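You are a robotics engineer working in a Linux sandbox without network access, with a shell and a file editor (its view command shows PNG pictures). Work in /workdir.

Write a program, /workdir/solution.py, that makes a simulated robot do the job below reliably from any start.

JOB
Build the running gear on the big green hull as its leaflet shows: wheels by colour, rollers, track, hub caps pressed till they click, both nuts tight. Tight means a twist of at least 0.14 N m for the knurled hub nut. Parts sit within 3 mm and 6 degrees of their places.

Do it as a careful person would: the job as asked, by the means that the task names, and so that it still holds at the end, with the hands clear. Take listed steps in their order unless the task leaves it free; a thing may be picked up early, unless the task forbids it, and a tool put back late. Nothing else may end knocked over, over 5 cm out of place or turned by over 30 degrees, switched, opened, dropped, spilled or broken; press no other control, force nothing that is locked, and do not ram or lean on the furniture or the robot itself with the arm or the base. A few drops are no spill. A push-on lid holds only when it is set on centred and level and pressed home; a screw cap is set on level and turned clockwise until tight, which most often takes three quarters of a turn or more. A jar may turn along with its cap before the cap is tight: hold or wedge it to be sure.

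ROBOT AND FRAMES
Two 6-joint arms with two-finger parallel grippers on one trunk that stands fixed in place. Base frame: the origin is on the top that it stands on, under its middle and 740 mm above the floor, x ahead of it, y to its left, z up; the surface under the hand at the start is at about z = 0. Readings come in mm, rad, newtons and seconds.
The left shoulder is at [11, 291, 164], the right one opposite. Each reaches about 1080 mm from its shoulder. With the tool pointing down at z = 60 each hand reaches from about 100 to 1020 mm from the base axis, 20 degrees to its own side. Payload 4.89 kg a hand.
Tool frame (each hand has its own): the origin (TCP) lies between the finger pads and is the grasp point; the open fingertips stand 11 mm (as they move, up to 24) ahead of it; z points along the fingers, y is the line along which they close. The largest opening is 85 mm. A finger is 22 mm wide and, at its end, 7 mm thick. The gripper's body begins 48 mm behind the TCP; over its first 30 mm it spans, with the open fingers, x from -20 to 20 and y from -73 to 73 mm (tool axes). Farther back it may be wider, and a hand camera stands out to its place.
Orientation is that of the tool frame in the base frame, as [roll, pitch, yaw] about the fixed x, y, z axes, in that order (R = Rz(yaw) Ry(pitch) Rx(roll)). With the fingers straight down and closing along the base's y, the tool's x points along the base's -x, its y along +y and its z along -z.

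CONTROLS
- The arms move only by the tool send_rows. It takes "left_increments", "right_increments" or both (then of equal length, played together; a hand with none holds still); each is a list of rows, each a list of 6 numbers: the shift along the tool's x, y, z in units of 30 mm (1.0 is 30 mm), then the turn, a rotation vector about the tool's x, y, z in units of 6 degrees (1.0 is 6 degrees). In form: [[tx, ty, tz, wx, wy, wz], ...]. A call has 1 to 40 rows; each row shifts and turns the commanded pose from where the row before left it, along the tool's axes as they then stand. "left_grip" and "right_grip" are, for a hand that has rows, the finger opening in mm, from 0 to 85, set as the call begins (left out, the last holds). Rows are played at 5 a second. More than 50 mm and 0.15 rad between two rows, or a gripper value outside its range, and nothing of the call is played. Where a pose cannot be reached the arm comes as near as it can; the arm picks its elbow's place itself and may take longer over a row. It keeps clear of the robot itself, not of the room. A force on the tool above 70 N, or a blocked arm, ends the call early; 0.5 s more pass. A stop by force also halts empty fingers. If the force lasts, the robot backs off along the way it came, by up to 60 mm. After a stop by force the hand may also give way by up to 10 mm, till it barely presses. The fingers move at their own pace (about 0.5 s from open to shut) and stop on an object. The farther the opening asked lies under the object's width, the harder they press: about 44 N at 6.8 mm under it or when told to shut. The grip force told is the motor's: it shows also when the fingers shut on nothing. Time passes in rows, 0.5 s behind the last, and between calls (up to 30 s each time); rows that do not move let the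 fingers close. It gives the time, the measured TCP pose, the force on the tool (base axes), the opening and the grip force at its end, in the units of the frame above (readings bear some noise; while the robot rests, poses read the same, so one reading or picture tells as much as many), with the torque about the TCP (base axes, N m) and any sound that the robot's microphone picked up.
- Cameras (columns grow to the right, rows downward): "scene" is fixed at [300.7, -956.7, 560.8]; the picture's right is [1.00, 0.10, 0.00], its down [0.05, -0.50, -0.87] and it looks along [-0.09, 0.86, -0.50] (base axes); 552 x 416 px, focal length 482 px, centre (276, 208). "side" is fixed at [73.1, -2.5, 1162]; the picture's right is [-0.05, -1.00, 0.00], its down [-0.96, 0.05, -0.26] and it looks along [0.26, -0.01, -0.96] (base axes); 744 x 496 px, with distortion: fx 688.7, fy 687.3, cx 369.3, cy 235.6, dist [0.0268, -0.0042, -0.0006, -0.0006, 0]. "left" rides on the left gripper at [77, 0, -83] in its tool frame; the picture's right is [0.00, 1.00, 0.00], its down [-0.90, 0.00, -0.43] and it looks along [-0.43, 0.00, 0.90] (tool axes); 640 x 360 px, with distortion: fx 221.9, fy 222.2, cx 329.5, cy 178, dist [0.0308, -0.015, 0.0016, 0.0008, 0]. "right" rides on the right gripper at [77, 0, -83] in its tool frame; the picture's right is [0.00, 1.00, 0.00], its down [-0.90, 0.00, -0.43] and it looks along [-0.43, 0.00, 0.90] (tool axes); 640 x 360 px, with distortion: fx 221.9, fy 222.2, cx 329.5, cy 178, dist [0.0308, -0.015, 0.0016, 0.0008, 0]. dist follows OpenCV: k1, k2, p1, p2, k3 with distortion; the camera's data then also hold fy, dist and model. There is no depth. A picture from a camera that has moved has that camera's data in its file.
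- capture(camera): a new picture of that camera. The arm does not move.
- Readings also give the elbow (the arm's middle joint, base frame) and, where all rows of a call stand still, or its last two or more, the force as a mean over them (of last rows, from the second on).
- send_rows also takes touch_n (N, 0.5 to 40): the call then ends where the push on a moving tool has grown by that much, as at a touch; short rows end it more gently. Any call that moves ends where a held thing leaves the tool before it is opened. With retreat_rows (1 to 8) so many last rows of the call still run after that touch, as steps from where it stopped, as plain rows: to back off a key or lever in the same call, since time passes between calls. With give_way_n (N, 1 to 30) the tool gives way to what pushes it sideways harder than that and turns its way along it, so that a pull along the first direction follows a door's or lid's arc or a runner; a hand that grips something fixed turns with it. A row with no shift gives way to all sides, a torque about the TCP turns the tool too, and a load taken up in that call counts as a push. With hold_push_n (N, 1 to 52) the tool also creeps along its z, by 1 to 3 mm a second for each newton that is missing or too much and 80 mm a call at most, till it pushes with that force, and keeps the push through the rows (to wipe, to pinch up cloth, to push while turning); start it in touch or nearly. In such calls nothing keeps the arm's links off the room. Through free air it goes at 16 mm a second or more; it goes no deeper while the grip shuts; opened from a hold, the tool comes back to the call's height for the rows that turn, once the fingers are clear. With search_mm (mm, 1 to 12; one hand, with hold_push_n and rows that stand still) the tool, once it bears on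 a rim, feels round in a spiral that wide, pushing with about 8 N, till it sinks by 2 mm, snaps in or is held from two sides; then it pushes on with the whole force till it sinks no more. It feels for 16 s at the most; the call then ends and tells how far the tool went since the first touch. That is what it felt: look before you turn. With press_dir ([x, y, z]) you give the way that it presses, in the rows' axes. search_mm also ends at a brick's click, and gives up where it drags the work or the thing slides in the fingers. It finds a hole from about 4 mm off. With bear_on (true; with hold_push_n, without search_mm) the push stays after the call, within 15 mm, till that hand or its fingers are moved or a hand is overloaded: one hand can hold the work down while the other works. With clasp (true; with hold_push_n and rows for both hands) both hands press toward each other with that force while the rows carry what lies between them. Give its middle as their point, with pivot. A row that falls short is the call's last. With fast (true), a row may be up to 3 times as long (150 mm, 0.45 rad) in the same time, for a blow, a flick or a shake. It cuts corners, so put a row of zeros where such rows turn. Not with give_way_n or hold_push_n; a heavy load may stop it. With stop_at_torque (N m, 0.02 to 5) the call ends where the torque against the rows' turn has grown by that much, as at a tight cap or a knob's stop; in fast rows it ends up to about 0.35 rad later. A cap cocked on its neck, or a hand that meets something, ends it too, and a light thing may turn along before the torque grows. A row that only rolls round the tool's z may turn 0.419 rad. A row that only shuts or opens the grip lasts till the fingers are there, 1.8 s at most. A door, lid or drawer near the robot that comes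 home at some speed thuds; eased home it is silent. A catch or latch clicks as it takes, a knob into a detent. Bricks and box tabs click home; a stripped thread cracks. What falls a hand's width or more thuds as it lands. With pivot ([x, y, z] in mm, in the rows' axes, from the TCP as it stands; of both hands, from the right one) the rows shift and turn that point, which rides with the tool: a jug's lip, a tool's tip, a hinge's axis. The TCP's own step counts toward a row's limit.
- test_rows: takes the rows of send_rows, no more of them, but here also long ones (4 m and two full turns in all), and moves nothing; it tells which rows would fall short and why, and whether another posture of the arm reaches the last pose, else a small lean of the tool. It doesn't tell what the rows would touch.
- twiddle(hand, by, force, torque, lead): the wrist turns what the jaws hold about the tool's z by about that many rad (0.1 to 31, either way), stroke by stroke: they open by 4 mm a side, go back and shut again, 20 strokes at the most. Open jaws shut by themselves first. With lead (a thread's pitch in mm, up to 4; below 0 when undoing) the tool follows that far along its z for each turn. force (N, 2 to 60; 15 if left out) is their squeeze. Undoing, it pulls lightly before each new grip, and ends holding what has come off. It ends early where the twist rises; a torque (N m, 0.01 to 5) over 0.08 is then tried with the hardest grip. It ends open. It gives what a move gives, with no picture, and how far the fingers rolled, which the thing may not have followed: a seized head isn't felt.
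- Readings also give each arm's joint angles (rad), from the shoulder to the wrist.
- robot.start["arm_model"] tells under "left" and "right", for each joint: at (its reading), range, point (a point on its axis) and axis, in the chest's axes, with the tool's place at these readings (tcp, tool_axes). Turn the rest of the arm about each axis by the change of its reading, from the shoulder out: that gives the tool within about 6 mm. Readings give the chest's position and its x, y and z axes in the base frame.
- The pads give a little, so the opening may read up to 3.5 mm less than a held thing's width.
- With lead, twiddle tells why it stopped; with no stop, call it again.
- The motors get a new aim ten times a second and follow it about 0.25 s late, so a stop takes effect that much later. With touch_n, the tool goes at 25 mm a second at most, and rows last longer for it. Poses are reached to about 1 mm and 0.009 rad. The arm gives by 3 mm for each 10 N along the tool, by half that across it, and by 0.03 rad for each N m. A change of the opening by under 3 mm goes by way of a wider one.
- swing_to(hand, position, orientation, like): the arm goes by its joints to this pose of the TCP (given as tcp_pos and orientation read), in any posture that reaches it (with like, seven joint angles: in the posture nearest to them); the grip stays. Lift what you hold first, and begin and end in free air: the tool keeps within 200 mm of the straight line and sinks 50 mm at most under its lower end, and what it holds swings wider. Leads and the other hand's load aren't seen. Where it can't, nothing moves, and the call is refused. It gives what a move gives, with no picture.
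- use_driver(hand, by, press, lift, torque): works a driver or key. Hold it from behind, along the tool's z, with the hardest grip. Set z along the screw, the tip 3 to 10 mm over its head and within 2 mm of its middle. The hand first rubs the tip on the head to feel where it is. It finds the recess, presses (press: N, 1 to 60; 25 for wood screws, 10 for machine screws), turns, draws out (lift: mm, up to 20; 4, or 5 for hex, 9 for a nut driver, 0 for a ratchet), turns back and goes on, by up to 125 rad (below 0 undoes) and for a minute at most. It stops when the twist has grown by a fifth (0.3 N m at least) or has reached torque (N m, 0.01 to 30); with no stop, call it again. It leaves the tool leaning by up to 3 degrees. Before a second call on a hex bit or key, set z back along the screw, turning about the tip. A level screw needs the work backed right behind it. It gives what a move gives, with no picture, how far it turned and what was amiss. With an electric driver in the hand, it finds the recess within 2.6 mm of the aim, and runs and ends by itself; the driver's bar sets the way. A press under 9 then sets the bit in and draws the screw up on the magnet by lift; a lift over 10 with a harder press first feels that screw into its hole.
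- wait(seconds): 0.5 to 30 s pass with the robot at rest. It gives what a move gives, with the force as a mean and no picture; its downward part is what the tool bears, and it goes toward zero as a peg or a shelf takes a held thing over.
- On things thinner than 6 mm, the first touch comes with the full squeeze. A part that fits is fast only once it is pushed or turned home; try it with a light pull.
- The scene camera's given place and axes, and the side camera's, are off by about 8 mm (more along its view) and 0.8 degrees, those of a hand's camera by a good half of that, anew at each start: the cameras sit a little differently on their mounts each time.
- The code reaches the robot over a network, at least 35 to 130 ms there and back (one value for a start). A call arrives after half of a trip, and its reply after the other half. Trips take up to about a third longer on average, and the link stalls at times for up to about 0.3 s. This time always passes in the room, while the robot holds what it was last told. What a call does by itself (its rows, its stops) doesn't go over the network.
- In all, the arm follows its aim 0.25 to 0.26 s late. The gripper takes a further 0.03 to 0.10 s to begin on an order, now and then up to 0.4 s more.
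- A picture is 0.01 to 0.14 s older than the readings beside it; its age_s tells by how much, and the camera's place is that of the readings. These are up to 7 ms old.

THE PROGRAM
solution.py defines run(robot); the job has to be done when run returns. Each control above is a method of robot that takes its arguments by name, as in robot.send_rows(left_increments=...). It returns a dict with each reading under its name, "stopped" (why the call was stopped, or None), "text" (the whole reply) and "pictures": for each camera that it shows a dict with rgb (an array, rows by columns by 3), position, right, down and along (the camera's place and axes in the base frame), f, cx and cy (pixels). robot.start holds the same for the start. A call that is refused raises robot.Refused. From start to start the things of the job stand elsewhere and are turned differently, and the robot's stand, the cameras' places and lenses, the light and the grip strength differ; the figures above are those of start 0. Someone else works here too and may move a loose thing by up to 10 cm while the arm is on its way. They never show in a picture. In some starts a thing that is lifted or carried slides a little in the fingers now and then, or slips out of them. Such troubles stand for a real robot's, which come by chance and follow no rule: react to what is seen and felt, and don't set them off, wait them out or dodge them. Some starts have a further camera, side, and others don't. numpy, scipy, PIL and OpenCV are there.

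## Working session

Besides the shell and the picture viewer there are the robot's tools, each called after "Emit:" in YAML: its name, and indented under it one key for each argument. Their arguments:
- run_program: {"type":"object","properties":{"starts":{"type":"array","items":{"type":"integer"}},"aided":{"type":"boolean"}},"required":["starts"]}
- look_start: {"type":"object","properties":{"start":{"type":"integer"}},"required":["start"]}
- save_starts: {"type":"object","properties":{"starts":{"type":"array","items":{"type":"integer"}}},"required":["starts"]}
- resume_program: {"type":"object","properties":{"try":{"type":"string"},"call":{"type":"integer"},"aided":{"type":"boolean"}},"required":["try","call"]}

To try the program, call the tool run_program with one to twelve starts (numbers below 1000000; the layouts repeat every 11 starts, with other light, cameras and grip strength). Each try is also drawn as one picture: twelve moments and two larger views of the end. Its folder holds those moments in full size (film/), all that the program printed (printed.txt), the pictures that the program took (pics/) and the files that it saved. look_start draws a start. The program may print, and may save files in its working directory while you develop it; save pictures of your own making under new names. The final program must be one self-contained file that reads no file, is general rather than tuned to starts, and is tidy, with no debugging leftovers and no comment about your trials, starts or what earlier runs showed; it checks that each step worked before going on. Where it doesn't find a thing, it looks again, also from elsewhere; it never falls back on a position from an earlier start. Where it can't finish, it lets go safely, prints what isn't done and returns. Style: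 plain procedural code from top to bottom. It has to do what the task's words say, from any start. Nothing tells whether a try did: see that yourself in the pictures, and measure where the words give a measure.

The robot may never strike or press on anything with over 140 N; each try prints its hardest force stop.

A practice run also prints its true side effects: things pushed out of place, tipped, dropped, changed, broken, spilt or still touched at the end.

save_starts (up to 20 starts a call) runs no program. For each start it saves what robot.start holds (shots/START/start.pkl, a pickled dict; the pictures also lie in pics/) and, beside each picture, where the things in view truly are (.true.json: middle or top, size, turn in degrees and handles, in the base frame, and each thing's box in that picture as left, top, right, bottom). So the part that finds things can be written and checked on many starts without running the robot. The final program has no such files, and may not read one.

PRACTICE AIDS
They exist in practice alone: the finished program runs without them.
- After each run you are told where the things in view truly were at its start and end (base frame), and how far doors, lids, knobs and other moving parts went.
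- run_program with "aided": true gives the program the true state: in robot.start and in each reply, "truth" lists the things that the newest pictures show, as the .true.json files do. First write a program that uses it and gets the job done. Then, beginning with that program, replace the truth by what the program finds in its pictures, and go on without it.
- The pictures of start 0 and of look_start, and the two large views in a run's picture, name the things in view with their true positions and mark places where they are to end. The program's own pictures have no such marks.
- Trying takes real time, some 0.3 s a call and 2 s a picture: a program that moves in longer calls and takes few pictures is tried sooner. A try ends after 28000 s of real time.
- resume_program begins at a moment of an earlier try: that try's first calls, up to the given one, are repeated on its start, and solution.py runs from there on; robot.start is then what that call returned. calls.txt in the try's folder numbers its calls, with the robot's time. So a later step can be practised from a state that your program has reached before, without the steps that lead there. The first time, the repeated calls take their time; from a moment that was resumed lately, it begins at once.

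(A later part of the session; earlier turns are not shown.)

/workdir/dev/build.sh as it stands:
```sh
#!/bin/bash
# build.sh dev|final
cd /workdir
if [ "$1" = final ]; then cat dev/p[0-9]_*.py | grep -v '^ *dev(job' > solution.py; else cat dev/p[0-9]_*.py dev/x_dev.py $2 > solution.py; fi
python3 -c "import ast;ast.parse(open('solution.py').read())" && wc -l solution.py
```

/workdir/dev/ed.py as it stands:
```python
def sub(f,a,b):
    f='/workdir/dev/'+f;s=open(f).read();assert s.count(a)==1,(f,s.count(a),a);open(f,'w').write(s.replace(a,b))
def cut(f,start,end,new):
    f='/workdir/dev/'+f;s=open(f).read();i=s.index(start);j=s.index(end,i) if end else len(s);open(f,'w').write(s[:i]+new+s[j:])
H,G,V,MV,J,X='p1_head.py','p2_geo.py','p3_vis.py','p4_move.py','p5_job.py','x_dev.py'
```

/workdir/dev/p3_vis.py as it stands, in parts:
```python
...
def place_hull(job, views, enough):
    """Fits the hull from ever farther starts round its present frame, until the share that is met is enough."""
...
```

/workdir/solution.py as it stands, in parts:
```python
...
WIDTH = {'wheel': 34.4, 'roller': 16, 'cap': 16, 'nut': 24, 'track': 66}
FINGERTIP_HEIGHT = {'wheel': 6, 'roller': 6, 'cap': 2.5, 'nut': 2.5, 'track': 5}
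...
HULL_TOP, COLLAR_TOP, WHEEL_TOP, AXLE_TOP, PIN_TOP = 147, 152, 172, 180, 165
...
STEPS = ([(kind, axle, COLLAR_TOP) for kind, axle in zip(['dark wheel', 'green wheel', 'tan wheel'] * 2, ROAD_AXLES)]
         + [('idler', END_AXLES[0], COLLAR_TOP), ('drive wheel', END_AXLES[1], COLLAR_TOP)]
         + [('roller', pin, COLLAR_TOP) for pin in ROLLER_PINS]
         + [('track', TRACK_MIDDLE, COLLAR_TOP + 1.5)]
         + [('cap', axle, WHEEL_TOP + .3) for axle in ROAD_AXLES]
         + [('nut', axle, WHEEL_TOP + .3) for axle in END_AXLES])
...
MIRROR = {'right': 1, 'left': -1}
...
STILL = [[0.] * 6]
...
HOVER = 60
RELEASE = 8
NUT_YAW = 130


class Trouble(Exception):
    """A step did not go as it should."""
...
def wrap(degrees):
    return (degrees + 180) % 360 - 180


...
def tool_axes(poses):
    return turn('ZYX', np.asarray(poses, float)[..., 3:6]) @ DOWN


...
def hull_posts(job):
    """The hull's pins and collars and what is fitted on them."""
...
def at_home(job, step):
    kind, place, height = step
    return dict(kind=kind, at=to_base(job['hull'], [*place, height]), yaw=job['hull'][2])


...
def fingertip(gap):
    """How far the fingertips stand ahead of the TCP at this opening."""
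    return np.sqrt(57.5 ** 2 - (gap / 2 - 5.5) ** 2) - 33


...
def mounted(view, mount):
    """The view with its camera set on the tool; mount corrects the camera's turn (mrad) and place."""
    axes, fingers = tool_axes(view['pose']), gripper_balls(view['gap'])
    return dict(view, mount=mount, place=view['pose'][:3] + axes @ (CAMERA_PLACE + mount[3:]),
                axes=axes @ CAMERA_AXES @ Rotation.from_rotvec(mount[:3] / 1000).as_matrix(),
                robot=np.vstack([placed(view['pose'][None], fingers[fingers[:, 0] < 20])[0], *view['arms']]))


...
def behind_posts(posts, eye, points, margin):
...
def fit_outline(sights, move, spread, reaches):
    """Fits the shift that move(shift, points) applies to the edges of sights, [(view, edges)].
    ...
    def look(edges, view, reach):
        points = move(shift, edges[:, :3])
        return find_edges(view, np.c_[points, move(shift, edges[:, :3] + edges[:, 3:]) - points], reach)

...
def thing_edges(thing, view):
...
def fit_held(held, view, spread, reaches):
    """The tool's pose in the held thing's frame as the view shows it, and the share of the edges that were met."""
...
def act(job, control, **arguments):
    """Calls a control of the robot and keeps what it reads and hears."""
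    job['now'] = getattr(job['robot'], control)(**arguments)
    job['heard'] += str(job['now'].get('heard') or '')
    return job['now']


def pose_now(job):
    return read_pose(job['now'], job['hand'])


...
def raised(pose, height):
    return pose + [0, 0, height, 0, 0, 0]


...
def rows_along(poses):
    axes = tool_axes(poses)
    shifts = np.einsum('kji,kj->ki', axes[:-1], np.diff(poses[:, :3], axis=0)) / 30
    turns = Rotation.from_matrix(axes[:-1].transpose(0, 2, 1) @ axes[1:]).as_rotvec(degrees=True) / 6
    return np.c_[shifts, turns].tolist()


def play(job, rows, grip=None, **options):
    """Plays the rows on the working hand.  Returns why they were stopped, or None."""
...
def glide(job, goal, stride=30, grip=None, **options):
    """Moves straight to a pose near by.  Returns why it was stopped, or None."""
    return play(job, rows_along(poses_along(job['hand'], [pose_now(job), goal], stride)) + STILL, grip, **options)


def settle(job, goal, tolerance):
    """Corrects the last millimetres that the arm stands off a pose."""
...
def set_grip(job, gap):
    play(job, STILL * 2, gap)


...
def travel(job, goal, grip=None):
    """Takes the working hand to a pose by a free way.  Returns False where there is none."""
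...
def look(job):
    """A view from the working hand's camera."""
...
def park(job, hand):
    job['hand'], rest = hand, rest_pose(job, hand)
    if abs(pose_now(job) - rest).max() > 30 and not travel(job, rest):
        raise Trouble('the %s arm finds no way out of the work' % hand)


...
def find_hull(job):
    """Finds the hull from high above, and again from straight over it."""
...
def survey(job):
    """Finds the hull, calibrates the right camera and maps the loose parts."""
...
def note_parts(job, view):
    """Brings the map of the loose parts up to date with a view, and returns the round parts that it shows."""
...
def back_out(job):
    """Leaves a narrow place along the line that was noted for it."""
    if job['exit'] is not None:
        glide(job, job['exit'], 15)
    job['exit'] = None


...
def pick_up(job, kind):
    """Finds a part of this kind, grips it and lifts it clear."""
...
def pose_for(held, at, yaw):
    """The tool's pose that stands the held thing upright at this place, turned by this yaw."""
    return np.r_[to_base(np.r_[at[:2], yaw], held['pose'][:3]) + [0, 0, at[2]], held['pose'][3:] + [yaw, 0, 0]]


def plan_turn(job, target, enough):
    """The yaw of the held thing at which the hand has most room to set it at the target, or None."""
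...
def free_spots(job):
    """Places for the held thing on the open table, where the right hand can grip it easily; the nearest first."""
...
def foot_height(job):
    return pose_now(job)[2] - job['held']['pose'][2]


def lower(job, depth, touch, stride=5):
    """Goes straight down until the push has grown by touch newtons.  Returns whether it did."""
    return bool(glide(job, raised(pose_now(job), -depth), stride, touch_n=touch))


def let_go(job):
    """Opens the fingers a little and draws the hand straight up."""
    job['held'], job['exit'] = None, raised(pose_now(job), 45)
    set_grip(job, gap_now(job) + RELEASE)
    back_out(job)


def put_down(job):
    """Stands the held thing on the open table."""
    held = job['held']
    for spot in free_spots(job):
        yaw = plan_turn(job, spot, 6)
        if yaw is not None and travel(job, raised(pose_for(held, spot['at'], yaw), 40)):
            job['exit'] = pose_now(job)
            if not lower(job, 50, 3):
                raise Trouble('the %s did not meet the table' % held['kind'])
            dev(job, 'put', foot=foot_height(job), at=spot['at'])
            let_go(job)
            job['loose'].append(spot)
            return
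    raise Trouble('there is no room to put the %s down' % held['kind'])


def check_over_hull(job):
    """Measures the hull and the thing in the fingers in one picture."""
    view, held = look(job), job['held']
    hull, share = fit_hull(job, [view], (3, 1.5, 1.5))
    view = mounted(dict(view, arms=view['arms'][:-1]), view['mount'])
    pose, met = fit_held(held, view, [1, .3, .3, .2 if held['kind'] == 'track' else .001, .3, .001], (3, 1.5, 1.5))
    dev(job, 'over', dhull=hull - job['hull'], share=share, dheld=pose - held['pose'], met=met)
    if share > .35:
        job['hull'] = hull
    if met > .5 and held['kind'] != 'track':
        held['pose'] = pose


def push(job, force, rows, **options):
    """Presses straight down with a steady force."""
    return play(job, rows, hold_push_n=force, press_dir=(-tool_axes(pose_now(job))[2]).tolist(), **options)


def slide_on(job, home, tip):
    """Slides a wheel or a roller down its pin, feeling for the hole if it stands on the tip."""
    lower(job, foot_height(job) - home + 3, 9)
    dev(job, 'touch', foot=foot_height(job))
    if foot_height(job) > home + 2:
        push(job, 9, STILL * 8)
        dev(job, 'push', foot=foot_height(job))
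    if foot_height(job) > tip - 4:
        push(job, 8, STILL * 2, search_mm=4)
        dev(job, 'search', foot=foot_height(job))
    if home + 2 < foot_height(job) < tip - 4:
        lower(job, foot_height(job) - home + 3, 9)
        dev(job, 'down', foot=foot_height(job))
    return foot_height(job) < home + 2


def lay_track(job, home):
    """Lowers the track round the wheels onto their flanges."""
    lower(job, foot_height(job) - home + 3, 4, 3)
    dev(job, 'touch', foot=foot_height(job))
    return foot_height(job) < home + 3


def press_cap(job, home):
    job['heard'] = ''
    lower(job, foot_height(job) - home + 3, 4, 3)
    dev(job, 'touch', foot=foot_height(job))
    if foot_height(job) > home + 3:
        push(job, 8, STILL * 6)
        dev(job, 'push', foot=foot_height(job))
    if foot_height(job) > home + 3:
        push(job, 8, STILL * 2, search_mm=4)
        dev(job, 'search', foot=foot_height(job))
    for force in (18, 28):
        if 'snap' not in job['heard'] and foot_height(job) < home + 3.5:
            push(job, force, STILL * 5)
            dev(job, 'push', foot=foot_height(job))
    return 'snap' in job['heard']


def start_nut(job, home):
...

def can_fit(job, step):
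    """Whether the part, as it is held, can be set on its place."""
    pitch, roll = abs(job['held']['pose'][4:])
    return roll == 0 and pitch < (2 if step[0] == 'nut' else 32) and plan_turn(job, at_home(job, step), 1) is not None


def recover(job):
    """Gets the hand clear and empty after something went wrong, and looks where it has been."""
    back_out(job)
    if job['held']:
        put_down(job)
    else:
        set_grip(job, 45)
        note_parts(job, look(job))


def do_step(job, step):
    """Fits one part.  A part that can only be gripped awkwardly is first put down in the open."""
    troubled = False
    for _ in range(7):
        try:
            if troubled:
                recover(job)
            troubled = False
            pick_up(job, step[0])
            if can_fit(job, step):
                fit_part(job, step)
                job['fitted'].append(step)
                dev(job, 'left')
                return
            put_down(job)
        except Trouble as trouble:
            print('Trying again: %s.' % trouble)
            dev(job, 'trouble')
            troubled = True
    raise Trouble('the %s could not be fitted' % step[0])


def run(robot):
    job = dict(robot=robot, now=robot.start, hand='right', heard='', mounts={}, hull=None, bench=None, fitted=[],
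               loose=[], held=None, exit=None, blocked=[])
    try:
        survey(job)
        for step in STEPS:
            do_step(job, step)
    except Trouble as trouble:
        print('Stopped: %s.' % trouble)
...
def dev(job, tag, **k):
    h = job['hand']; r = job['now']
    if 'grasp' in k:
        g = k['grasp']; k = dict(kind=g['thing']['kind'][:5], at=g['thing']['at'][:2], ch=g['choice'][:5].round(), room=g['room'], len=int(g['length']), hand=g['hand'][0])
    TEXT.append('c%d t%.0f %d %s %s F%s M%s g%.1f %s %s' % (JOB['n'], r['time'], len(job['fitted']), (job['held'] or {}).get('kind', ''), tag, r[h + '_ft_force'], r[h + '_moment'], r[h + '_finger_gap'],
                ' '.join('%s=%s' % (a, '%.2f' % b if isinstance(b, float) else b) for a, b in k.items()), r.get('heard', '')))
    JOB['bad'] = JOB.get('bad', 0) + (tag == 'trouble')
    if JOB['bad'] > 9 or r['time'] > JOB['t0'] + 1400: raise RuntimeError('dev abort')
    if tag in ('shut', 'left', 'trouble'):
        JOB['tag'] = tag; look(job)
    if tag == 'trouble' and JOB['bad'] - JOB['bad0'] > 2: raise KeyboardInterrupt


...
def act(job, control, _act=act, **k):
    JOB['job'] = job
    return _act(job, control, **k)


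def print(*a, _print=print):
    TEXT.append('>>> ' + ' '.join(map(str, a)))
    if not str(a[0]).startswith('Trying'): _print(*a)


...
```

```bash
cd /workdir && cat > /tmp/e4.py <<'E'
exec(open('/workdir/dev/ed.py').read())
sub(H,"RELEASE = 8\n","RELEASE = 8\nSLIDE = 10\n")
cut(J,"def put_down(job):","def push(job",'''def put_down(job):
    """Stands the held thing on the open table."""
    held, spots = job['held'], free_spots(job)
    for enough, spot in [(enough, spot) for enough in (6, 0) for spot in spots]:
        yaw = plan_turn(job, spot, enough)
        if yaw is not None and travel(job, raised(pose_for(held, spot['at'], yaw), 40)):
            job['exit'] = pose_now(job)
            if not lower(job, 50, 3):
                raise Trouble('the %s did not meet the table' % held['kind'])
            dev(job, 'put', foot=foot_height(job), at=spot['at'])
            let_go(job)
            job['loose'].append(spot)
            return
    raise Trouble('there is no room to put the %s down' % held['kind'])


def check_over_hull(job):
    """Measures the hull and the thing in the fingers in one picture.  Returns whether the hull was there."""
    view, held = look(job), job['held']
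    hull, share = place_hull(job, [view], .48)
    view = mounted(dict(view, arms=view['arms'][:-1]), view['mount'])
    pose, met = fit_held(held, view, [1, .3, .3, .001, .3, .001], (3, 1.5, 1.5))
    dev(job, 'over', dhull=hull - job['hull'], share=share, dheld=pose - held['pose'], met=met)
    if met > .5 and held['kind'] != 'track' and abs(pose - held['pose']).max() < 1.5:
        held['pose'] = pose
    if share > .38:
        job['hull'] = hull
    return share > .38


''')
cut(J,"def slide_on(","def can_fit",'''def slide_on(job, home, tip):
    """Slides a wheel or a roller down its pin, feeling for the hole if it stands on the tip."""
    lower(job, foot_height(job) - home + 3, 9)
    dev(job, 'touch', foot=foot_height(job))
    if foot_height(job) > home + 2:
        push(job, 9, STILL * 8)
        dev(job, 'push', foot=foot_height(job))
    if foot_height(job) > tip - 3:
        push(job, 8, STILL * 2, search_mm=4)
        dev(job, 'search', foot=foot_height(job))
    return foot_height(job) < home + SLIDE


def lay_track(job, home):
    """Lowers the track round the wheels onto their flanges."""
    lower(job, foot_height(job) - home + 3, 4, 3)
    dev(job, 'touch', foot=foot_height(job))
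    if foot_height(job) > home + 3:
        push(job, 6, STILL * 8)
        dev(job, 'push', foot=foot_height(job))
    return foot_height(job) < home + SLIDE


def press_cap(job, home):
    """Presses the cap until it clicks, feeling for the hole if it does not."""
    job['heard'] = ''
    lower(job, foot_height(job) - home + 3, 4, 3)
    dev(job, 'touch', foot=foot_height(job))
    for force, options in ((8, {}), (18, {}), (8, dict(search_mm=4)), (18, {}), (28, {})):
        if 'snap' not in job['heard'] and not (options and foot_height(job) < home + 3.5):
            push(job, force, STILL * 5, **options)
            dev(job, 'push', force=force, foot=foot_height(job), **options)
    return 'snap' in job['heard']


def start_nut(job, home):
    """Turns the nut onto the thread and tries it with a light pull."""
    lower(job, foot_height(job) - home, 4, 3)
    dev(job, 'touch', foot=foot_height(job))
    axis = (-job['held']['pose'][:3] @ tool_axes(job['held']['pose'])).tolist()
    push(job, 4, [[0, 0, 0, 0, 0, 2.5]] * 14, pivot=axis)
    dev(job, 'turned', foot=foot_height(job))
    pose = pose_now(job)
    play(job, rows_along(np.array([pose, raised(pose, 4.5)])) + STILL * 3)
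    dev(job, 'pull', foot=foot_height(job))
    return pose_now(job)[2] < pose[2] + 1.2


def tighten_nut(job, target):
    """Takes a new hold of the started nut and turns it on until the wrist feels that it is tight."""
    play(job, rows_along(np.array([pose_now(job), raised(pose_now(job), -3)])) + STILL)
    job['held'] = None
    set_grip(job, WIDTH['nut'] + RELEASE)
    height = NUT_STARTED + FINGERTIP_HEIGHT['nut'] + fingertip(WIDTH['nut'])
    settle(job, np.r_[target['at'][:2], height, (NUT_YAW - 90) * MIRROR[job['hand']], 0, 0], .6)
    for _ in range(4):
        reply = act(job, 'twiddle', hand=job['hand'], by=30, force=15, torque=NUT_TORQUE, lead=1)
        dev(job, 'twiddle', z=pose_now(job)[2] - height, text=str(reply['stopped']))
        if 'rose to the torque asked for' in reply['text'] and pose_now(job)[2] < height - 2:
            return True
    return False


def go_over(job, step, hover):
    """Carries the held part over its place, measures the hull from there and returns the part's yaw."""
    for _ in range(2):
        yaw = plan_turn(job, at_home(job, step), .5)
        if yaw is None or not travel(job, raised(pose_for(job['held'], at_home(job, step)['at'], yaw), hover)):
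            raise Trouble('there is no way to the place of the %s' % step[0])
        if check_over_hull(job):
            return yaw + wrap(job['hull'][2] - yaw) * (step[0] == 'track')
        find_hull(job)
    raise Trouble('the hull could not be measured')


def fit_part(job, step):
    """Sets the held part on its place and lets go of it there."""
    kind, _, home = step
    held, tip = job['held'], PIN_TOP if kind == 'roller' else AXLE_TOP
    hover = AXLE_TOP - home + (35 if kind == 'track' else 20)
    for _ in range(3):
        yaw, target = go_over(job, step, hover), at_home(job, step)
        seat = pose_for(held, target['at'], yaw)
        job['exit'] = raised(seat, hover)
        start = raised(seat, hover - 10 if kind == 'track' else tip + SLIDE - home)
        glide(job, start, 10)
        settle(job, start, .5)
        dev(job, 'set', miss=pose_now(job) - start)
        if kind == 'nut':
            done = start_nut(job, home) and tighten_nut(job, target)
        elif kind == 'cap':
            done = press_cap(job, home)
        elif kind == 'track':
            done = lay_track(job, home)
        else:
            done = slide_on(job, home, tip)
        if done:
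            dev(job, 'done', miss=pose_now(job) - seat)
            let_go(job)
            return
        job['exit'] = raised(pose_now(job), seat[2] + hover - pose_now(job)[2])
        back_out(job)
        if not job['held']:
            break
    raise Trouble('the %s did not go on' % kind)


def stays_home(job, step):
    """Whether the camera shows the part on its place, now that the hand has left it."""
    thing, pose = at_home(job, step), pose_now(job)
    for turned in (0, 50, -50):
        if not turned or travel(job, pose + [0, 0, 15, turned, 0, 0]):
            view = look(job)
            edges = thing_edges(thing, view)
            edges = edges[~behind_posts(hull_posts(job), view['place'], edges[:, :3], -.5)]
            shift, share = fit_outline([(view, edges)], lambda shift, points: points + shift, [.7] * 3, (2, 1.5))
            dev(job, 'home', shift=shift, share=share)
            if share > .42:
                return True
    return False


''')
sub(H,"NUT_YAW = 130\n","NUT_YAW = 130\nNUT_STARTED = 177.5\nNUT_TORQUE = .19\n")
cut(J,"def recover(job)",None,'''def recover(job):
    """Gets the hand clear and empty after something went wrong, and looks where it has been."""
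    back_out(job)
    if job['held']:
        put_down(job)
    elif job['hand'] in job['mounts']:
        set_grip(job, 45)
        note_parts(job, look(job))


def do_step(job, step):
    """Fits one part.  A part that can only be gripped awkwardly is first put down in the open."""
    troubled = False
    for _ in range(9):
        try:
            if troubled:
                recover(job)
            troubled = False
            pick_up(job, step[0])
            if not can_fit(job, step):
                put_down(job)
                continue
            fit_part(job, step)
            if step[0] in ('cap', 'nut') or stays_home(job, step):
                job['fitted'].append(step)
                dev(job, 'left')
                return
            raise Trouble('the %s did not stay on its place' % step[0])
        except Trouble as trouble:
            print('Trying again: %s.' % trouble)
            dev(job, 'trouble')
            troubled = True
    raise Trouble('the %s could not be fitted' % step[0])


def clear_away(job):
    """Puts down what the hand may still hold and takes it away from the work."""
    for _ in range(3):
        try:
            if job['held'] or job['exit'] is not None:
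                recover(job)
            return park(job, job['hand'])
        except Trouble as trouble:
            print('While clearing away: %s.' % trouble)


def run(robot):
    job = dict(robot=robot, now=robot.start, hand='right', heard='', mounts={}, hull=None, bench=None, fitted=[],
               loose=[], held=None, exit=None, blocked=[])
    try:
        survey(job)
        for step in STEPS:
            do_step(job, step)
    except Trouble as trouble:
        print('Stopped: %s.' % trouble)
    clear_away(job)
    left = [step[0] for step in STEPS if step not in job['fitted']]
    print('Not fitted: %s.' % ', '.join(left) if left else 'The running gear is built.')
''')
sub(X,"if tag in ('shut', 'left', 'trouble'):","if tag in ('shut', 'trouble') or tag == 'left' and len(job['fitted']) > 17:")
sub(X,"JOB['t0'] + 1400","JOB['t0'] + 1800")
E
python3 /tmp/e4.py; dev/build.sh dev; python3 -m pyflakes solution.py 2>/dev/null | head
```

```text
1599 solution.py
```

Emit:
run_program:
  starts: [22,23,24,25,26,27,28,29,30,31,32]

```text
start 22: the program ran to its end; ended at 1129 s after 586 calls; force stops 0; side effects: none; picture: runs/013_start22/film.png
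truly, at the start (base frame, mm): road wheel middle [337.0, 326.0, 10.0], turned -165.0 degrees; road wheel middle [141.0, 126.0, 10.0], turned -51.0 degrees; road wheel middle [432.0, 238.0, 10.0], turned 128.0 degrees; road wheel middle [507.0, 42.0, 10.0], turned 69.0 degrees; road wheel middle [318.0, 162.0, 10.0], turned -13.0 degrees; road wheel middle [166.0, 268.0, 10.0], turned 171.0 degrees; idler wheel middle [445.0, 160.0, 10.0], turned 135.0 degrees; toothed drive wheel middle [591.0, 237.0, 10.0], turned -69.0 degrees; return roller middle [480.0, -253.0, 10.0], turned -127.0 degrees; return roller middle [448.0, -438.0, 10.0], turned 99.0 degrees; return roller middle [433.0, -383.0, 10.0], turned 131.0 degrees; moulded track middle [225.0, -117.0, 9.0], turned -78.0 degrees; hub cap middle [182.0, -341.0, 6.0], turned -177.0 degrees; hub cap middle [231.0, -378.0, 6.0], turned -57.0 degrees; hub cap middle [270.0, -403.0, 6.0], turned -145.0 degrees; hub cap middle [312.0, -361.0, 6.0], turned -91.0 degrees
truly, at the end (base frame, mm): road wheel middle [383.0, 13.0, 162.0], turned 14.0 degrees; road wheel middle [384.0, -192.0, 162.0], turned -100.0 degrees; road wheel middle [383.0, -90.0, 162.0], turned 77.0 degrees; road wheel middle [383.0, -141.0, 162.0], turned 162.0 degrees; road wheel middle [384.0, -39.0, 162.0], turned 37.0 degrees; road wheel middle [384.0, -243.0, 162.0], turned -150.0 degrees; idler wheel middle [405.0, 58.0, 162.0], turned 156.0 degrees; toothed drive wheel middle [406.0, -289.0, 162.0], turned -120.0 degrees; return roller middle [550.0, -284.0, 10.0], turned -127.0 degrees; return roller middle [414.0, -13.0, 162.0], turned 94.0 degrees; return roller middle [414.0, -115.0, 162.0], turned 146.0 degrees; moulded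 track middle [394.0, -114.0, 163.0], turned -90.0 degrees; hub cap middle [384.0, -243.0, 178.0], turned 180.0 degrees; hub cap middle [383.0, -90.0, 178.0], turned -36.0 degrees; hub cap middle [384.0, -141.0, 178.0], turned -124.0 degrees; hub cap middle [383.0, -38.0, 178.0], turned -91.0 degrees
SKIP roller
SKIP nut
Not fitted: roller, nut.

start 23: the program ran to its end; ended at 933 s after 565 calls; force stops 0; side effects: none; picture: runs/013_start23/film.png
truly, at the start (base frame, mm): road wheel middle [174.0, -258.0, 10.0], turned -92.0 degrees; road wheel middle [149.0, -183.0, 10.0], turned 165.0 degrees; road wheel middle [290.0, -205.0, 10.0], turned -90.0 degrees; road wheel middle [417.0, -253.0, 10.0], turned -98.0 degrees; road wheel middle [353.0, -265.0, 10.0], turned -92.0 degrees; road wheel middle [151.0, -93.0, 10.0], turned 59.0 degrees; idler wheel middle [547.0, -252.0, 10.0], turned 2.0 degrees; toothed drive wheel middle [423.0, -100.0, 10.0], turned -159.0 degrees; return roller middle [304.0, -746.0, 10.0], turned -95.0 degrees; return roller middle [405.0, -804.0, 10.0], turned -21.0 degrees; return roller middle [362.0, -763.0, 10.0], turned -28.0 degrees; moulded track middle [240.0, -513.0, 9.0], turned -91.0 degrees; hub cap middle [155.0, -633.0, 6.0], turned -171.0 degrees; hub cap middle [96.0, -771.0, 6.0], turned -124.0 degrees; hub cap middle [150.0, -726.0, 6.0], turned 95.0 degrees; hub cap middle [278.0, -810.0, 6.0], turned 69.0 degrees
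truly, at the end (base frame, mm): road wheel middle [383.0, -541.0, 162.0], turned -102.0 degrees; road wheel middle [383.0, -592.0, 162.0], turned 117.0 degrees; road wheel middle [383.0, -490.0, 162.0], turned -140.0 degrees; road wheel middle [383.0, -387.0, 162.0], turned -105.0 degrees; road wheel middle [383.0, -439.0, 162.0], turned -101.0 degrees; road wheel middle [383.0, -643.0, 162.0], turned 108.0 degrees; idler wheel middle [405.0, -342.0, 162.0], turned -17.0 degrees; toothed drive wheel middle [405.0, -689.0, 162.0], turned -179.0 degrees; return roller middle [414.0, -617.0, 162.0], turned -96.0 degrees; return roller middle [414.0, -413.0, 162.0], turned -21.0 degrees; return roller middle [414.0, -515.0, 162.0], turned 42.0 degrees; moulded track middle [394.0, -515.0, 163.0], turned -90.0 degrees; hub cap middle [383.0, -643.0, 178.0], turned -141.0 degrees; hub cap middle [383.0, -592.0, 178.0], turned -104.0 degrees; hub cap middle [383.0, -438.0, 178.0], turned 116.0 degrees; hub cap middle [383.0, -541.0, 178.0], turned 88.0 degrees
SKIP nut
Not fitted: nut.

start 24: the program ran to its end; ended at 1528 s after 878 calls; force stops 0; side effects: none; picture: runs/013_start24/film.png
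truly, at the start (base frame, mm): road wheel middle [337.0, 353.0, 10.0], turned -117.0 degrees; road wheel middle [270.0, 194.0, 10.0], turned -112.0 degrees; road wheel middle [456.0, 357.0, 10.0], turned 38.0 degrees; road wheel middle [432.0, 208.0, 10.0], turned 54.0 degrees; road wheel middle [349.0, 214.0, 10.0], turned -85.0 degrees; road wheel middle [170.0, 207.0, 10.0], turned -77.0 degrees; idler wheel middle [622.0, 209.0, 10.0], turned 142.0 degrees; toothed drive wheel middle [612.0, 280.0, 10.0], turned -71.0 degrees; return roller middle [303.0, -274.0, 10.0], turned -170.0 degrees; return roller middle [495.0, -262.0, 10.0], turned 109.0 degrees; return roller middle [447.0, -414.0, 10.0], turned -164.0 degrees; moulded track middle [207.0, -57.0, 9.0], turned 67.0 degrees; hub cap middle [233.0, -282.0, 6.0], turned 139.0 degrees; hub cap middle [285.0, -365.0, 6.0], turned 23.0 degrees; hub cap middle [191.0, -411.0, 6.0], turned 162.0 degrees; hub cap middle [440.0, -374.0, 6.0], turned -65.0 degrees
truly, at the end (base frame, mm): road wheel middle [383.0, 84.0, 176.0], turned -51.0 degrees; road wheel middle [383.0, 33.0, 174.0], turned -71.0 degrees; road wheel middle [383.0, -19.0, 172.0], turned -9.0 degrees; road wheel middle [383.0, -70.0, 169.0], turned 106.0 degrees; road wheel middle [383.0, -121.0, 167.0], turned -132.0 degrees; road wheel middle [383.0, -172.0, 165.0], turned -6.0 degrees; idler wheel middle [405.0, 129.0, 178.0], turned 146.0 degrees; toothed drive wheel middle [405.0, -217.0, 163.0], turned -78.0 degrees; return roller middle [414.0, 58.0, 175.0], turned -173.0 degrees; return roller middle [414.0, -146.0, 166.0], turned 157.0 degrees; return roller middle [414.0, -44.0, 171.0], turned -125.0 degrees; moulded track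 middle [394.0, -45.0, 171.0], turned -90.0 degrees; hub cap middle [383.0, -70.0, 186.0], turned 160.0 degrees; hub cap middle [383.0, -121.0, 183.0], turned 44.0 degrees; hub cap middle [383.0, -172.0, 181.0], turned 173.0 degrees; hub cap middle [383.0, 32.0, 190.0], turned -46.0 degrees
SKIP nut
SKIP nut
Not fitted: nut, nut.

start 25: the program ran to its end; ended at 1093 s after 630 calls; force stops 0; side effects: none; picture: runs/013_start25/film.png
truly, at the start (base frame, mm): road wheel middle [484.0, 120.0, 10.0], turned 138.0 degrees; road wheel middle [284.0, -18.0, 10.0], turned 129.0 degrees; road wheel middle [380.0, 125.0, 10.0], turned -103.0 degrees; road wheel middle [428.0, 48.0, 10.0], turned -12.0 degrees; road wheel middle [264.0, 84.0, 10.0], turned -108.0 degrees; road wheel middle [186.0, 133.0, 10.0], turned -162.0 degrees; idler wheel middle [562.0, 77.0, 10.0], turned -130.0 degrees; toothed drive wheel middle [488.0, 202.0, 10.0], turned -131.0 degrees; return roller middle [437.0, -462.0, 10.0], turned -74.0 degrees; return roller middle [385.0, -467.0, 10.0], turned -72.0 degrees; return roller middle [501.0, -597.0, 10.0], turned 71.0 degrees; moulded track middle [175.0, -201.0, 9.0], turned 84.0 degrees; hub cap middle [279.0, -450.0, 6.0], turned 27.0 degrees; hub cap middle [222.0, -431.0, 6.0], turned -14.0 degrees; hub cap middle [370.0, -548.0, 6.0], turned -149.0 degrees; hub cap middle [254.0, -314.0, 6.0], turned 72.0 degrees
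truly, at the end (base frame, mm): road wheel middle [384.0, -88.0, 162.0], turned 158.0 degrees; road wheel middle [384.0, -139.0, 162.0], turned 179.0 degrees; road wheel middle [383.0, -190.0, 162.0], turned -153.0 degrees; road wheel middle [383.0, -241.0, 162.0], turned 19.0 degrees; road wheel middle [383.0, -292.0, 162.0], turned -157.0 degrees; road wheel middle [383.0, -343.0, 162.0], turned -111.0 degrees; idler wheel middle [406.0, -42.0, 162.0], turned -83.0 degrees; toothed drive wheel middle [404.0, -389.0, 162.0], turned -160.0 degrees; return roller middle [414.0, -216.0, 162.0], turned -134.0 degrees; return roller middle [414.0, -317.0, 162.0], turned -114.0 degrees; return roller middle [415.0, -114.0, 162.0], turned 69.0 degrees; moulded track middle [395.0, -216.0, 163.0], turned -91.0 degrees; hub cap middle [383.0, -241.0, 178.0], turned 47.0 degrees; hub cap middle [382.0, -343.0, 180.0], turned 14.0 degrees; hub cap middle [384.0, -138.0, 178.0], turned -129.0 degrees; hub cap middle [383.0, -292.0, 178.0], turned 91.0 degrees
The running gear is built.

start 26: the program ran to its end; ended at 1426 s after 795 calls; force stops 1, the hardest at 70 N; side effects: none; picture: runs/013_start26/film.png
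truly, at the start (base frame, mm): road wheel middle [334.0, 166.0, 10.0], turned -85.0 degrees; road wheel middle [242.0, 67.0, 10.0], turned -119.0 degrees; road wheel middle [472.0, 131.0, 10.0], turned 86.0 degrees; road wheel middle [431.0, 56.0, 10.0], turned 9.0 degrees; road wheel middle [334.0, 47.0, 10.0], turned 140.0 degrees; road wheel middle [171.0, 117.0, 10.0], turned -90.0 degrees; idler wheel middle [636.0, 89.0, 10.0], turned -11.0 degrees; toothed drive wheel middle [575.0, 177.0, 10.0], turned 29.0 degrees; return roller middle [516.0, -379.0, 10.0], turned -88.0 degrees; return roller middle [390.0, -538.0, 10.0], turned -84.0 degrees; return roller middle [385.0, -491.0, 10.0], turned 8.0 degrees; moulded track middle [262.0, -200.0, 9.0], turned -98.0 degrees; hub cap middle [310.0, -501.0, 6.0], turned -112.0 degrees; hub cap middle [165.0, -390.0, 6.0], turned 151.0 degrees; hub cap middle [120.0, -534.0, 6.0], turned 63.0 degrees; hub cap middle [277.0, -458.0, 6.0], turned -124.0 degrees
truly, at the end (base frame, mm): road wheel middle [383.0, -87.0, 162.0], turned -61.0 degrees; road wheel middle [383.0, -139.0, 162.0], turned -70.0 degrees; road wheel middle [383.0, -343.0, 162.0], turned 137.0 degrees; road wheel middle [383.0, -241.0, 162.0], turned 60.0 degrees; road wheel middle [383.0, -292.0, 162.0], turned 90.0 degrees; road wheel middle [383.0, -190.0, 162.0], turned -139.0 degrees; idler wheel middle [405.0, -42.0, 162.0], turned -86.0 degrees; toothed drive wheel middle [405.0, -389.0, 162.0], turned -61.0 degrees; return roller middle [414.0, -317.0, 162.0], turned -161.0 degrees; return roller middle [414.0, -113.0, 162.0], turned -57.0 degrees; return roller middle [414.0, -215.0, 162.0], turned 13.0 degrees; moulded track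 middle [393.0, -215.0, 163.0], turned -90.0 degrees; hub cap middle [383.0, -87.0, 178.0], turned -112.0 degrees; hub cap middle [158.0, -396.0, 6.0], turned 151.0 degrees; hub cap middle [383.0, -292.0, 178.0], turned 116.0 degrees; hub cap middle [383.0, -241.0, 178.0], turned -104.0 degrees
SKIP cap
SKIP nut
Not fitted: cap, nut.

start 27: the program ran to its end; ended at 1125 s after 614 calls; force stops 0; side effects: none; picture: runs/013_start27/film.png
truly, at the start (base frame, mm): road wheel middle [317.0, 239.0, 10.0], turned 42.0 degrees; road wheel middle [194.0, 151.0, 10.0], turned -58.0 degrees; road wheel middle [455.0, 290.0, 10.0], turned -102.0 degrees; road wheel middle [500.0, 142.0, 10.0], turned 178.0 degrees; road wheel middle [447.0, 204.0, 10.0], turned -104.0 degrees; road wheel middle [272.0, 159.0, 10.0], turned 66.0 degrees; idler wheel middle [648.0, 159.0, 10.0], turned 34.0 degrees; toothed drive wheel middle [545.0, 269.0, 10.0], turned 180.0 degrees; return roller middle [454.0, -383.0, 10.0], turned -157.0 degrees; return roller middle [503.0, -317.0, 10.0], turned -57.0 degrees; return roller middle [466.0, -434.0, 10.0], turned 31.0 degrees; moulded track middle [207.0, -88.0, 9.0], turned -110.0 degrees; hub cap middle [270.0, -343.0, 6.0], turned -155.0 degrees; hub cap middle [406.0, -444.0, 6.0], turned -128.0 degrees; hub cap middle [188.0, -376.0, 6.0], turned 62.0 degrees; hub cap middle [311.0, -352.0, 6.0], turned 60.0 degrees
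truly, at the end (base frame, mm): road wheel middle [383.0, 13.0, 162.0], turned -18.0 degrees; road wheel middle [383.0, -38.0, 162.0], turned -18.0 degrees; road wheel middle [382.0, -243.0, 162.0], turned -52.0 degrees; road wheel middle [383.0, -141.0, 162.0], turned -143.0 degrees; road wheel middle [383.0, -192.0, 162.0], turned -153.0 degrees; road wheel middle [383.0, -89.0, 162.0], turned 17.0 degrees; idler wheel middle [405.0, 58.0, 162.0], turned -42.0 degrees; toothed drive wheel middle [404.0, -288.0, 162.0], turned 162.0 degrees; return roller middle [414.0, -115.0, 162.0], turned -156.0 degrees; return roller middle [414.0, -217.0, 162.0], turned -12.0 degrees; return roller middle [414.0, -13.0, 162.0], turned 70.0 degrees; moulded track middle [394.0, -115.0, 163.0], turned -90.0 degrees; hub cap middle [383.0, -140.0, 178.0], turned -135.0 degrees; hub cap middle [383.0, -38.0, 178.0], turned -108.0 degrees; hub cap middle [382.0, -192.0, 178.0], turned 62.0 degrees; hub cap middle [383.0, -89.0, 178.0], turned 80.0 degrees
The running gear is built.

start 28: the program ran to its end; ended at 1022 s after 535 calls; force stops 0; side effects: none; picture: runs/013_start28/film.png
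truly, at the start (base frame, mm): road wheel middle [333.0, 226.0, 10.0], turned -97.0 degrees; road wheel middle [110.0, 72.0, 10.0], turned -10.0 degrees; road wheel middle [341.0, 329.0, 10.0], turned -83.0 degrees; road wheel middle [456.0, 179.0, 10.0], turned -7.0 degrees; road wheel middle [290.0, 159.0, 10.0], turned -81.0 degrees; road wheel middle [221.0, 218.0, 10.0], turned -112.0 degrees; idler wheel middle [594.0, 165.0, 10.0], turned -93.0 degrees; toothed drive wheel middle [451.0, 278.0, 10.0], turned 96.0 degrees; return roller middle [496.0, -319.0, 10.0], turned 0.0 degrees; return roller middle [442.0, -369.0, 10.0], turned -86.0 degrees; return roller middle [453.0, -478.0, 10.0], turned -36.0 degrees; moulded track middle [273.0, -90.0, 9.0], turned -90.0 degrees; hub cap middle [170.0, -256.0, 6.0], turned -2.0 degrees; hub cap middle [264.0, -332.0, 6.0], turned -174.0 degrees; hub cap middle [248.0, -397.0, 6.0], turned -172.0 degrees; hub cap middle [226.0, -313.0, 6.0], turned 41.0 degrees
truly, at the end (base frame, mm): road wheel middle [383.0, -140.0, 162.0], turned -47.0 degrees; road wheel middle [383.0, -192.0, 162.0], turned -61.0 degrees; road wheel middle [383.0, -89.0, 162.0], turned 146.0 degrees; road wheel middle [383.0, 13.0, 162.0], turned 14.0 degrees; road wheel middle [383.0, -38.0, 162.0], turned -31.0 degrees; road wheel middle [382.0, -243.0, 162.0], turned -62.0 degrees; idler wheel middle [406.0, 58.0, 162.0], turned -37.0 degrees; toothed drive wheel middle [404.0, -288.0, 162.0], turned 75.0 degrees; return roller middle [414.0, -217.0, 162.0], turned -70.0 degrees; return roller middle [414.0, -115.0, 162.0], turned -156.0 degrees; return roller middle [414.0, -13.0, 162.0], turned -35.0 degrees; moulded track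 middle [394.0, -115.0, 163.0], turned -90.0 degrees; hub cap middle [383.0, -191.0, 178.0], turned -33.0 degrees; hub cap middle [383.0, -89.0, 178.0], turned -154.0 degrees; hub cap middle [382.0, -243.0, 178.0], turned -153.0 degrees; hub cap middle [383.0, -140.0, 178.0], turned 41.0 degrees
The running gear is built.

start 29: the program ran to its end; ended at 1203 s after 624 calls; force stops 0; side effects: none; picture: runs/013_start29/film.png
truly, at the start (base frame, mm): road wheel middle [356.0, 316.0, 10.0], turned -175.0 degrees; road wheel middle [216.0, 155.0, 10.0], turned -74.0 degrees; road wheel middle [405.0, 230.0, 10.0], turned -87.0 degrees; road wheel middle [514.0, 49.0, 10.0], turned -175.0 degrees; road wheel middle [325.0, 178.0, 10.0], turned 105.0 degrees; road wheel middle [127.0, 210.0, 10.0], turned -127.0 degrees; idler wheel middle [490.0, 163.0, 10.0], turned -66.0 degrees; toothed drive wheel middle [589.0, 198.0, 10.0], turned -69.0 degrees; return roller middle [392.0, -356.0, 10.0], turned 33.0 degrees; return roller middle [378.0, -442.0, 10.0], turned -131.0 degrees; return roller middle [481.0, -424.0, 10.0], turned -62.0 degrees; moulded track middle [280.0, -114.0, 9.0], turned -92.0 degrees; hub cap middle [206.0, -292.0, 6.0], turned -64.0 degrees; hub cap middle [250.0, -437.0, 6.0], turned -126.0 degrees; hub cap middle [177.0, -434.0, 6.0], turned -167.0 degrees; hub cap middle [261.0, -369.0, 6.0], turned 63.0 degrees
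truly, at the end (base frame, mm): road wheel middle [383.0, 12.0, 162.0], turned 175.0 degrees; road wheel middle [383.0, -193.0, 162.0], turned -124.0 degrees; road wheel middle [383.0, -90.0, 162.0], turned -136.0 degrees; road wheel middle [383.0, -141.0, 162.0], turned -79.0 degrees; road wheel middle [383.0, -39.0, 162.0], turned 155.0 degrees; road wheel middle [383.0, -244.0, 162.0], turned -38.0 degrees; idler wheel middle [405.0, 58.0, 162.0], turned -47.0 degrees; toothed drive wheel middle [405.0, -289.0, 162.0], turned -161.0 degrees; return roller middle [414.0, -218.0, 162.0], turned -37.0 degrees; return roller middle [414.0, -14.0, 162.0], turned -132.0 degrees; return roller middle [414.0, -116.0, 162.0], turned -82.0 degrees; moulded track middle [394.0, -115.0, 163.0], turned -90.0 degrees; hub cap middle [383.0, -193.0, 178.0], turned -83.0 degrees; hub cap middle [383.0, -141.0, 178.0], turned -146.0 degrees; hub cap middle [383.0, -244.0, 178.0], turned -66.0 degrees; hub cap middle [383.0, -90.0, 178.0], turned 82.0 degrees
The running gear is built.

start 30: the program ran to its end; ended at 1009 s after 658 calls; force stops 0; side effects: none; picture: runs/013_start30/film.png
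truly, at the start (base frame, mm): road wheel middle [343.0, -170.0, 10.0], turned -99.0 degrees; road wheel middle [190.0, -289.0, 10.0], turned -76.0 degrees; road wheel middle [417.0, -146.0, 10.0], turned -115.0 degrees; road wheel middle [434.0, -225.0, 10.0], turned -102.0 degrees; road wheel middle [300.0, -233.0, 10.0], turned -87.0 degrees; road wheel middle [225.0, -163.0, 10.0], turned 20.0 degrees; idler wheel middle [561.0, -201.0, 10.0], turned -78.0 degrees; toothed drive wheel middle [485.0, -73.0, 10.0], turned 65.0 degrees; return roller middle [467.0, -809.0, 10.0], turned -56.0 degrees; return roller middle [285.0, -774.0, 10.0], turned 167.0 degrees; return roller middle [491.0, -873.0, 10.0], turned 27.0 degrees; moulded track middle [273.0, -477.0, 9.0], turned -91.0 degrees; hub cap middle [126.0, -779.0, 6.0], turned 50.0 degrees; hub cap middle [195.0, -847.0, 6.0], turned 156.0 degrees; hub cap middle [265.0, -857.0, 6.0], turned -122.0 degrees; hub cap middle [283.0, -736.0, 6.0], turned 140.0 degrees
truly, at the end (base frame, mm): road wheel middle [384.0, -387.0, 162.0], turned -80.0 degrees; road wheel middle [383.0, -592.0, 162.0], turned -160.0 degrees; road wheel middle [383.0, -643.0, 162.0], turned -65.0 degrees; road wheel middle [383.0, -541.0, 162.0], turned -54.0 degrees; road wheel middle [384.0, -439.0, 162.0], turned -61.0 degrees; road wheel middle [384.0, -490.0, 162.0], turned -33.0 degrees; idler wheel middle [406.0, -342.0, 162.0], turned -53.0 degrees; toothed drive wheel middle [405.0, -689.0, 162.0], turned 87.0 degrees; return roller middle [414.0, -515.0, 162.0], turned -62.0 degrees; return roller middle [415.0, -414.0, 162.0], turned -125.0 degrees; return roller middle [414.0, -617.0, 162.0], turned 27.0 degrees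; moulded track middle [394.0, -516.0, 163.0], turned -90.0 degrees; hub cap middle [383.0, -592.0, 178.0], turned 70.0 degrees; hub cap middle [383.0, -541.0, 178.0], turned 176.0 degrees; hub cap middle [383.0, -643.0, 178.0], turned -101.0 degrees; hub cap middle [384.0, -387.0, 178.0], turned 140.0 degrees
SKIP nut
Not fitted: nut.

start 31: the program ran to its end; ended at 1058 s after 585 calls; force stops 0; side effects: none; picture: runs/013_start31/film.png
truly, at the start (base frame, mm): road wheel middle [336.0, -140.0, 10.0], turned 16.0 degrees; road wheel middle [268.0, -223.0, 10.0], turned -109.0 degrees; road wheel middle [470.0, -93.0, 10.0], turned 40.0 degrees; road wheel middle [504.0, -232.0, 10.0], turned -105.0 degrees; road wheel middle [353.0, -252.0, 10.0], turned -1.0 degrees; road wheel middle [128.0, -181.0, 10.0], turned 34.0 degrees; idler wheel middle [678.0, -252.0, 10.0], turned -51.0 degrees; toothed drive wheel middle [573.0, -176.0, 10.0], turned -74.0 degrees; return roller middle [295.0, -740.0, 10.0], turned 135.0 degrees; return roller middle [396.0, -790.0, 10.0], turned -100.0 degrees; return roller middle [448.0, -864.0, 10.0], turned 138.0 degrees; moulded track middle [231.0, -496.0, 9.0], turned -94.0 degrees; hub cap middle [148.0, -715.0, 6.0], turned 65.0 degrees; hub cap middle [238.0, -813.0, 6.0], turned -54.0 degrees; hub cap middle [105.0, -843.0, 6.0], turned 95.0 degrees; hub cap middle [314.0, -624.0, 6.0], turned 41.0 degrees
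truly, at the end (base frame, mm): road wheel middle [383.0, -541.0, 162.0], turned 66.0 degrees; road wheel middle [383.0, -439.0, 162.0], turned -60.0 degrees; road wheel middle [383.0, -490.0, 162.0], turned -11.0 degrees; road wheel middle [383.0, -387.0, 162.0], turned -85.0 degrees; road wheel middle [383.0, -592.0, 162.0], turned -36.0 degrees; road wheel middle [383.0, -643.0, 162.0], turned 83.0 degrees; idler wheel middle [405.0, -342.0, 162.0], turned -155.0 degrees; toothed drive wheel middle [405.0, -688.0, 162.0], turned -94.0 degrees; return roller middle [414.0, -413.0, 162.0], turned 135.0 degrees; return roller middle [414.0, -617.0, 162.0], turned -99.0 degrees; return roller middle [414.0, -515.0, 162.0], turned 138.0 degrees; moulded track middle [395.0, -516.0, 163.0], turned -90.0 degrees; hub cap middle [383.0, -541.0, 178.0], turned 85.0 degrees; hub cap middle [383.0, -489.0, 178.0], turned -35.0 degrees; hub cap middle [383.0, -592.0, 178.0], turned 116.0 degrees; hub cap middle [383.0, -643.0, 178.0], turned 60.0 degrees
The running gear is built.

start 32: the program ran to its end; ended at 1051 s after 577 calls; force stops 0; side effects: none; picture: runs/013_start32/film.png
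truly, at the start (base frame, mm): road wheel middle [340.0, 254.0, 10.0], turned -104.0 degrees; road wheel middle [64.0, 99.0, 10.0], turned -136.0 degrees; road wheel middle [329.0, 338.0, 10.0], turned -105.0 degrees; road wheel middle [400.0, 164.0, 10.0], turned -77.0 degrees; road wheel middle [227.0, 147.0, 10.0], turned -94.0 degrees; road wheel middle [137.0, 162.0, 10.0], turned -31.0 degrees; idler wheel middle [532.0, 153.0, 10.0], turned -79.0 degrees; toothed drive wheel middle [577.0, 224.0, 10.0], turned 53.0 degrees; return roller middle [510.0, -287.0, 10.0], turned -83.0 degrees; return roller middle [435.0, -429.0, 10.0], turned -87.0 degrees; return roller middle [479.0, -374.0, 10.0], turned 7.0 degrees; moulded track middle [191.0, -191.0, 9.0], turned -98.0 degrees; hub cap middle [294.0, -171.0, 6.0], turned -176.0 degrees; hub cap middle [312.0, -337.0, 6.0], turned 58.0 degrees; hub cap middle [275.0, -415.0, 6.0], turned -108.0 degrees; hub cap middle [318.0, -243.0, 6.0], turned 126.0 degrees
truly, at the end (base frame, mm): road wheel middle [383.0, 12.0, 162.0], turned -95.0 degrees; road wheel middle [383.0, -192.0, 162.0], turned -66.0 degrees; road wheel middle [383.0, -243.0, 162.0], turned 105.0 degrees; road wheel middle [383.0, -141.0, 162.0], turned -28.0 degrees; road wheel middle [383.0, -39.0, 162.0], turned -45.0 degrees; road wheel middle [383.0, -90.0, 162.0], turned -81.0 degrees; idler wheel middle [405.0, 58.0, 162.0], turned -39.0 degrees; toothed drive wheel middle [405.0, -289.0, 162.0], turned 3.0 degrees; return roller middle [414.0, -217.0, 162.0], turned -35.0 degrees; return roller middle [414.0, -14.0, 162.0], turned -88.0 degrees; return roller middle [414.0, -115.0, 162.0], turned 7.0 degrees; moulded track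 middle [394.0, -115.0, 163.0], turned -90.0 degrees; hub cap middle [383.0, -90.0, 178.0], turned -117.0 degrees; hub cap middle [383.0, -39.0, 178.0], turned 77.0 degrees; hub cap middle [383.0, -141.0, 178.0], turned -88.0 degrees; hub cap middle [383.0, -243.0, 178.0], turned 145.0 degrees
The running gear is built.
```

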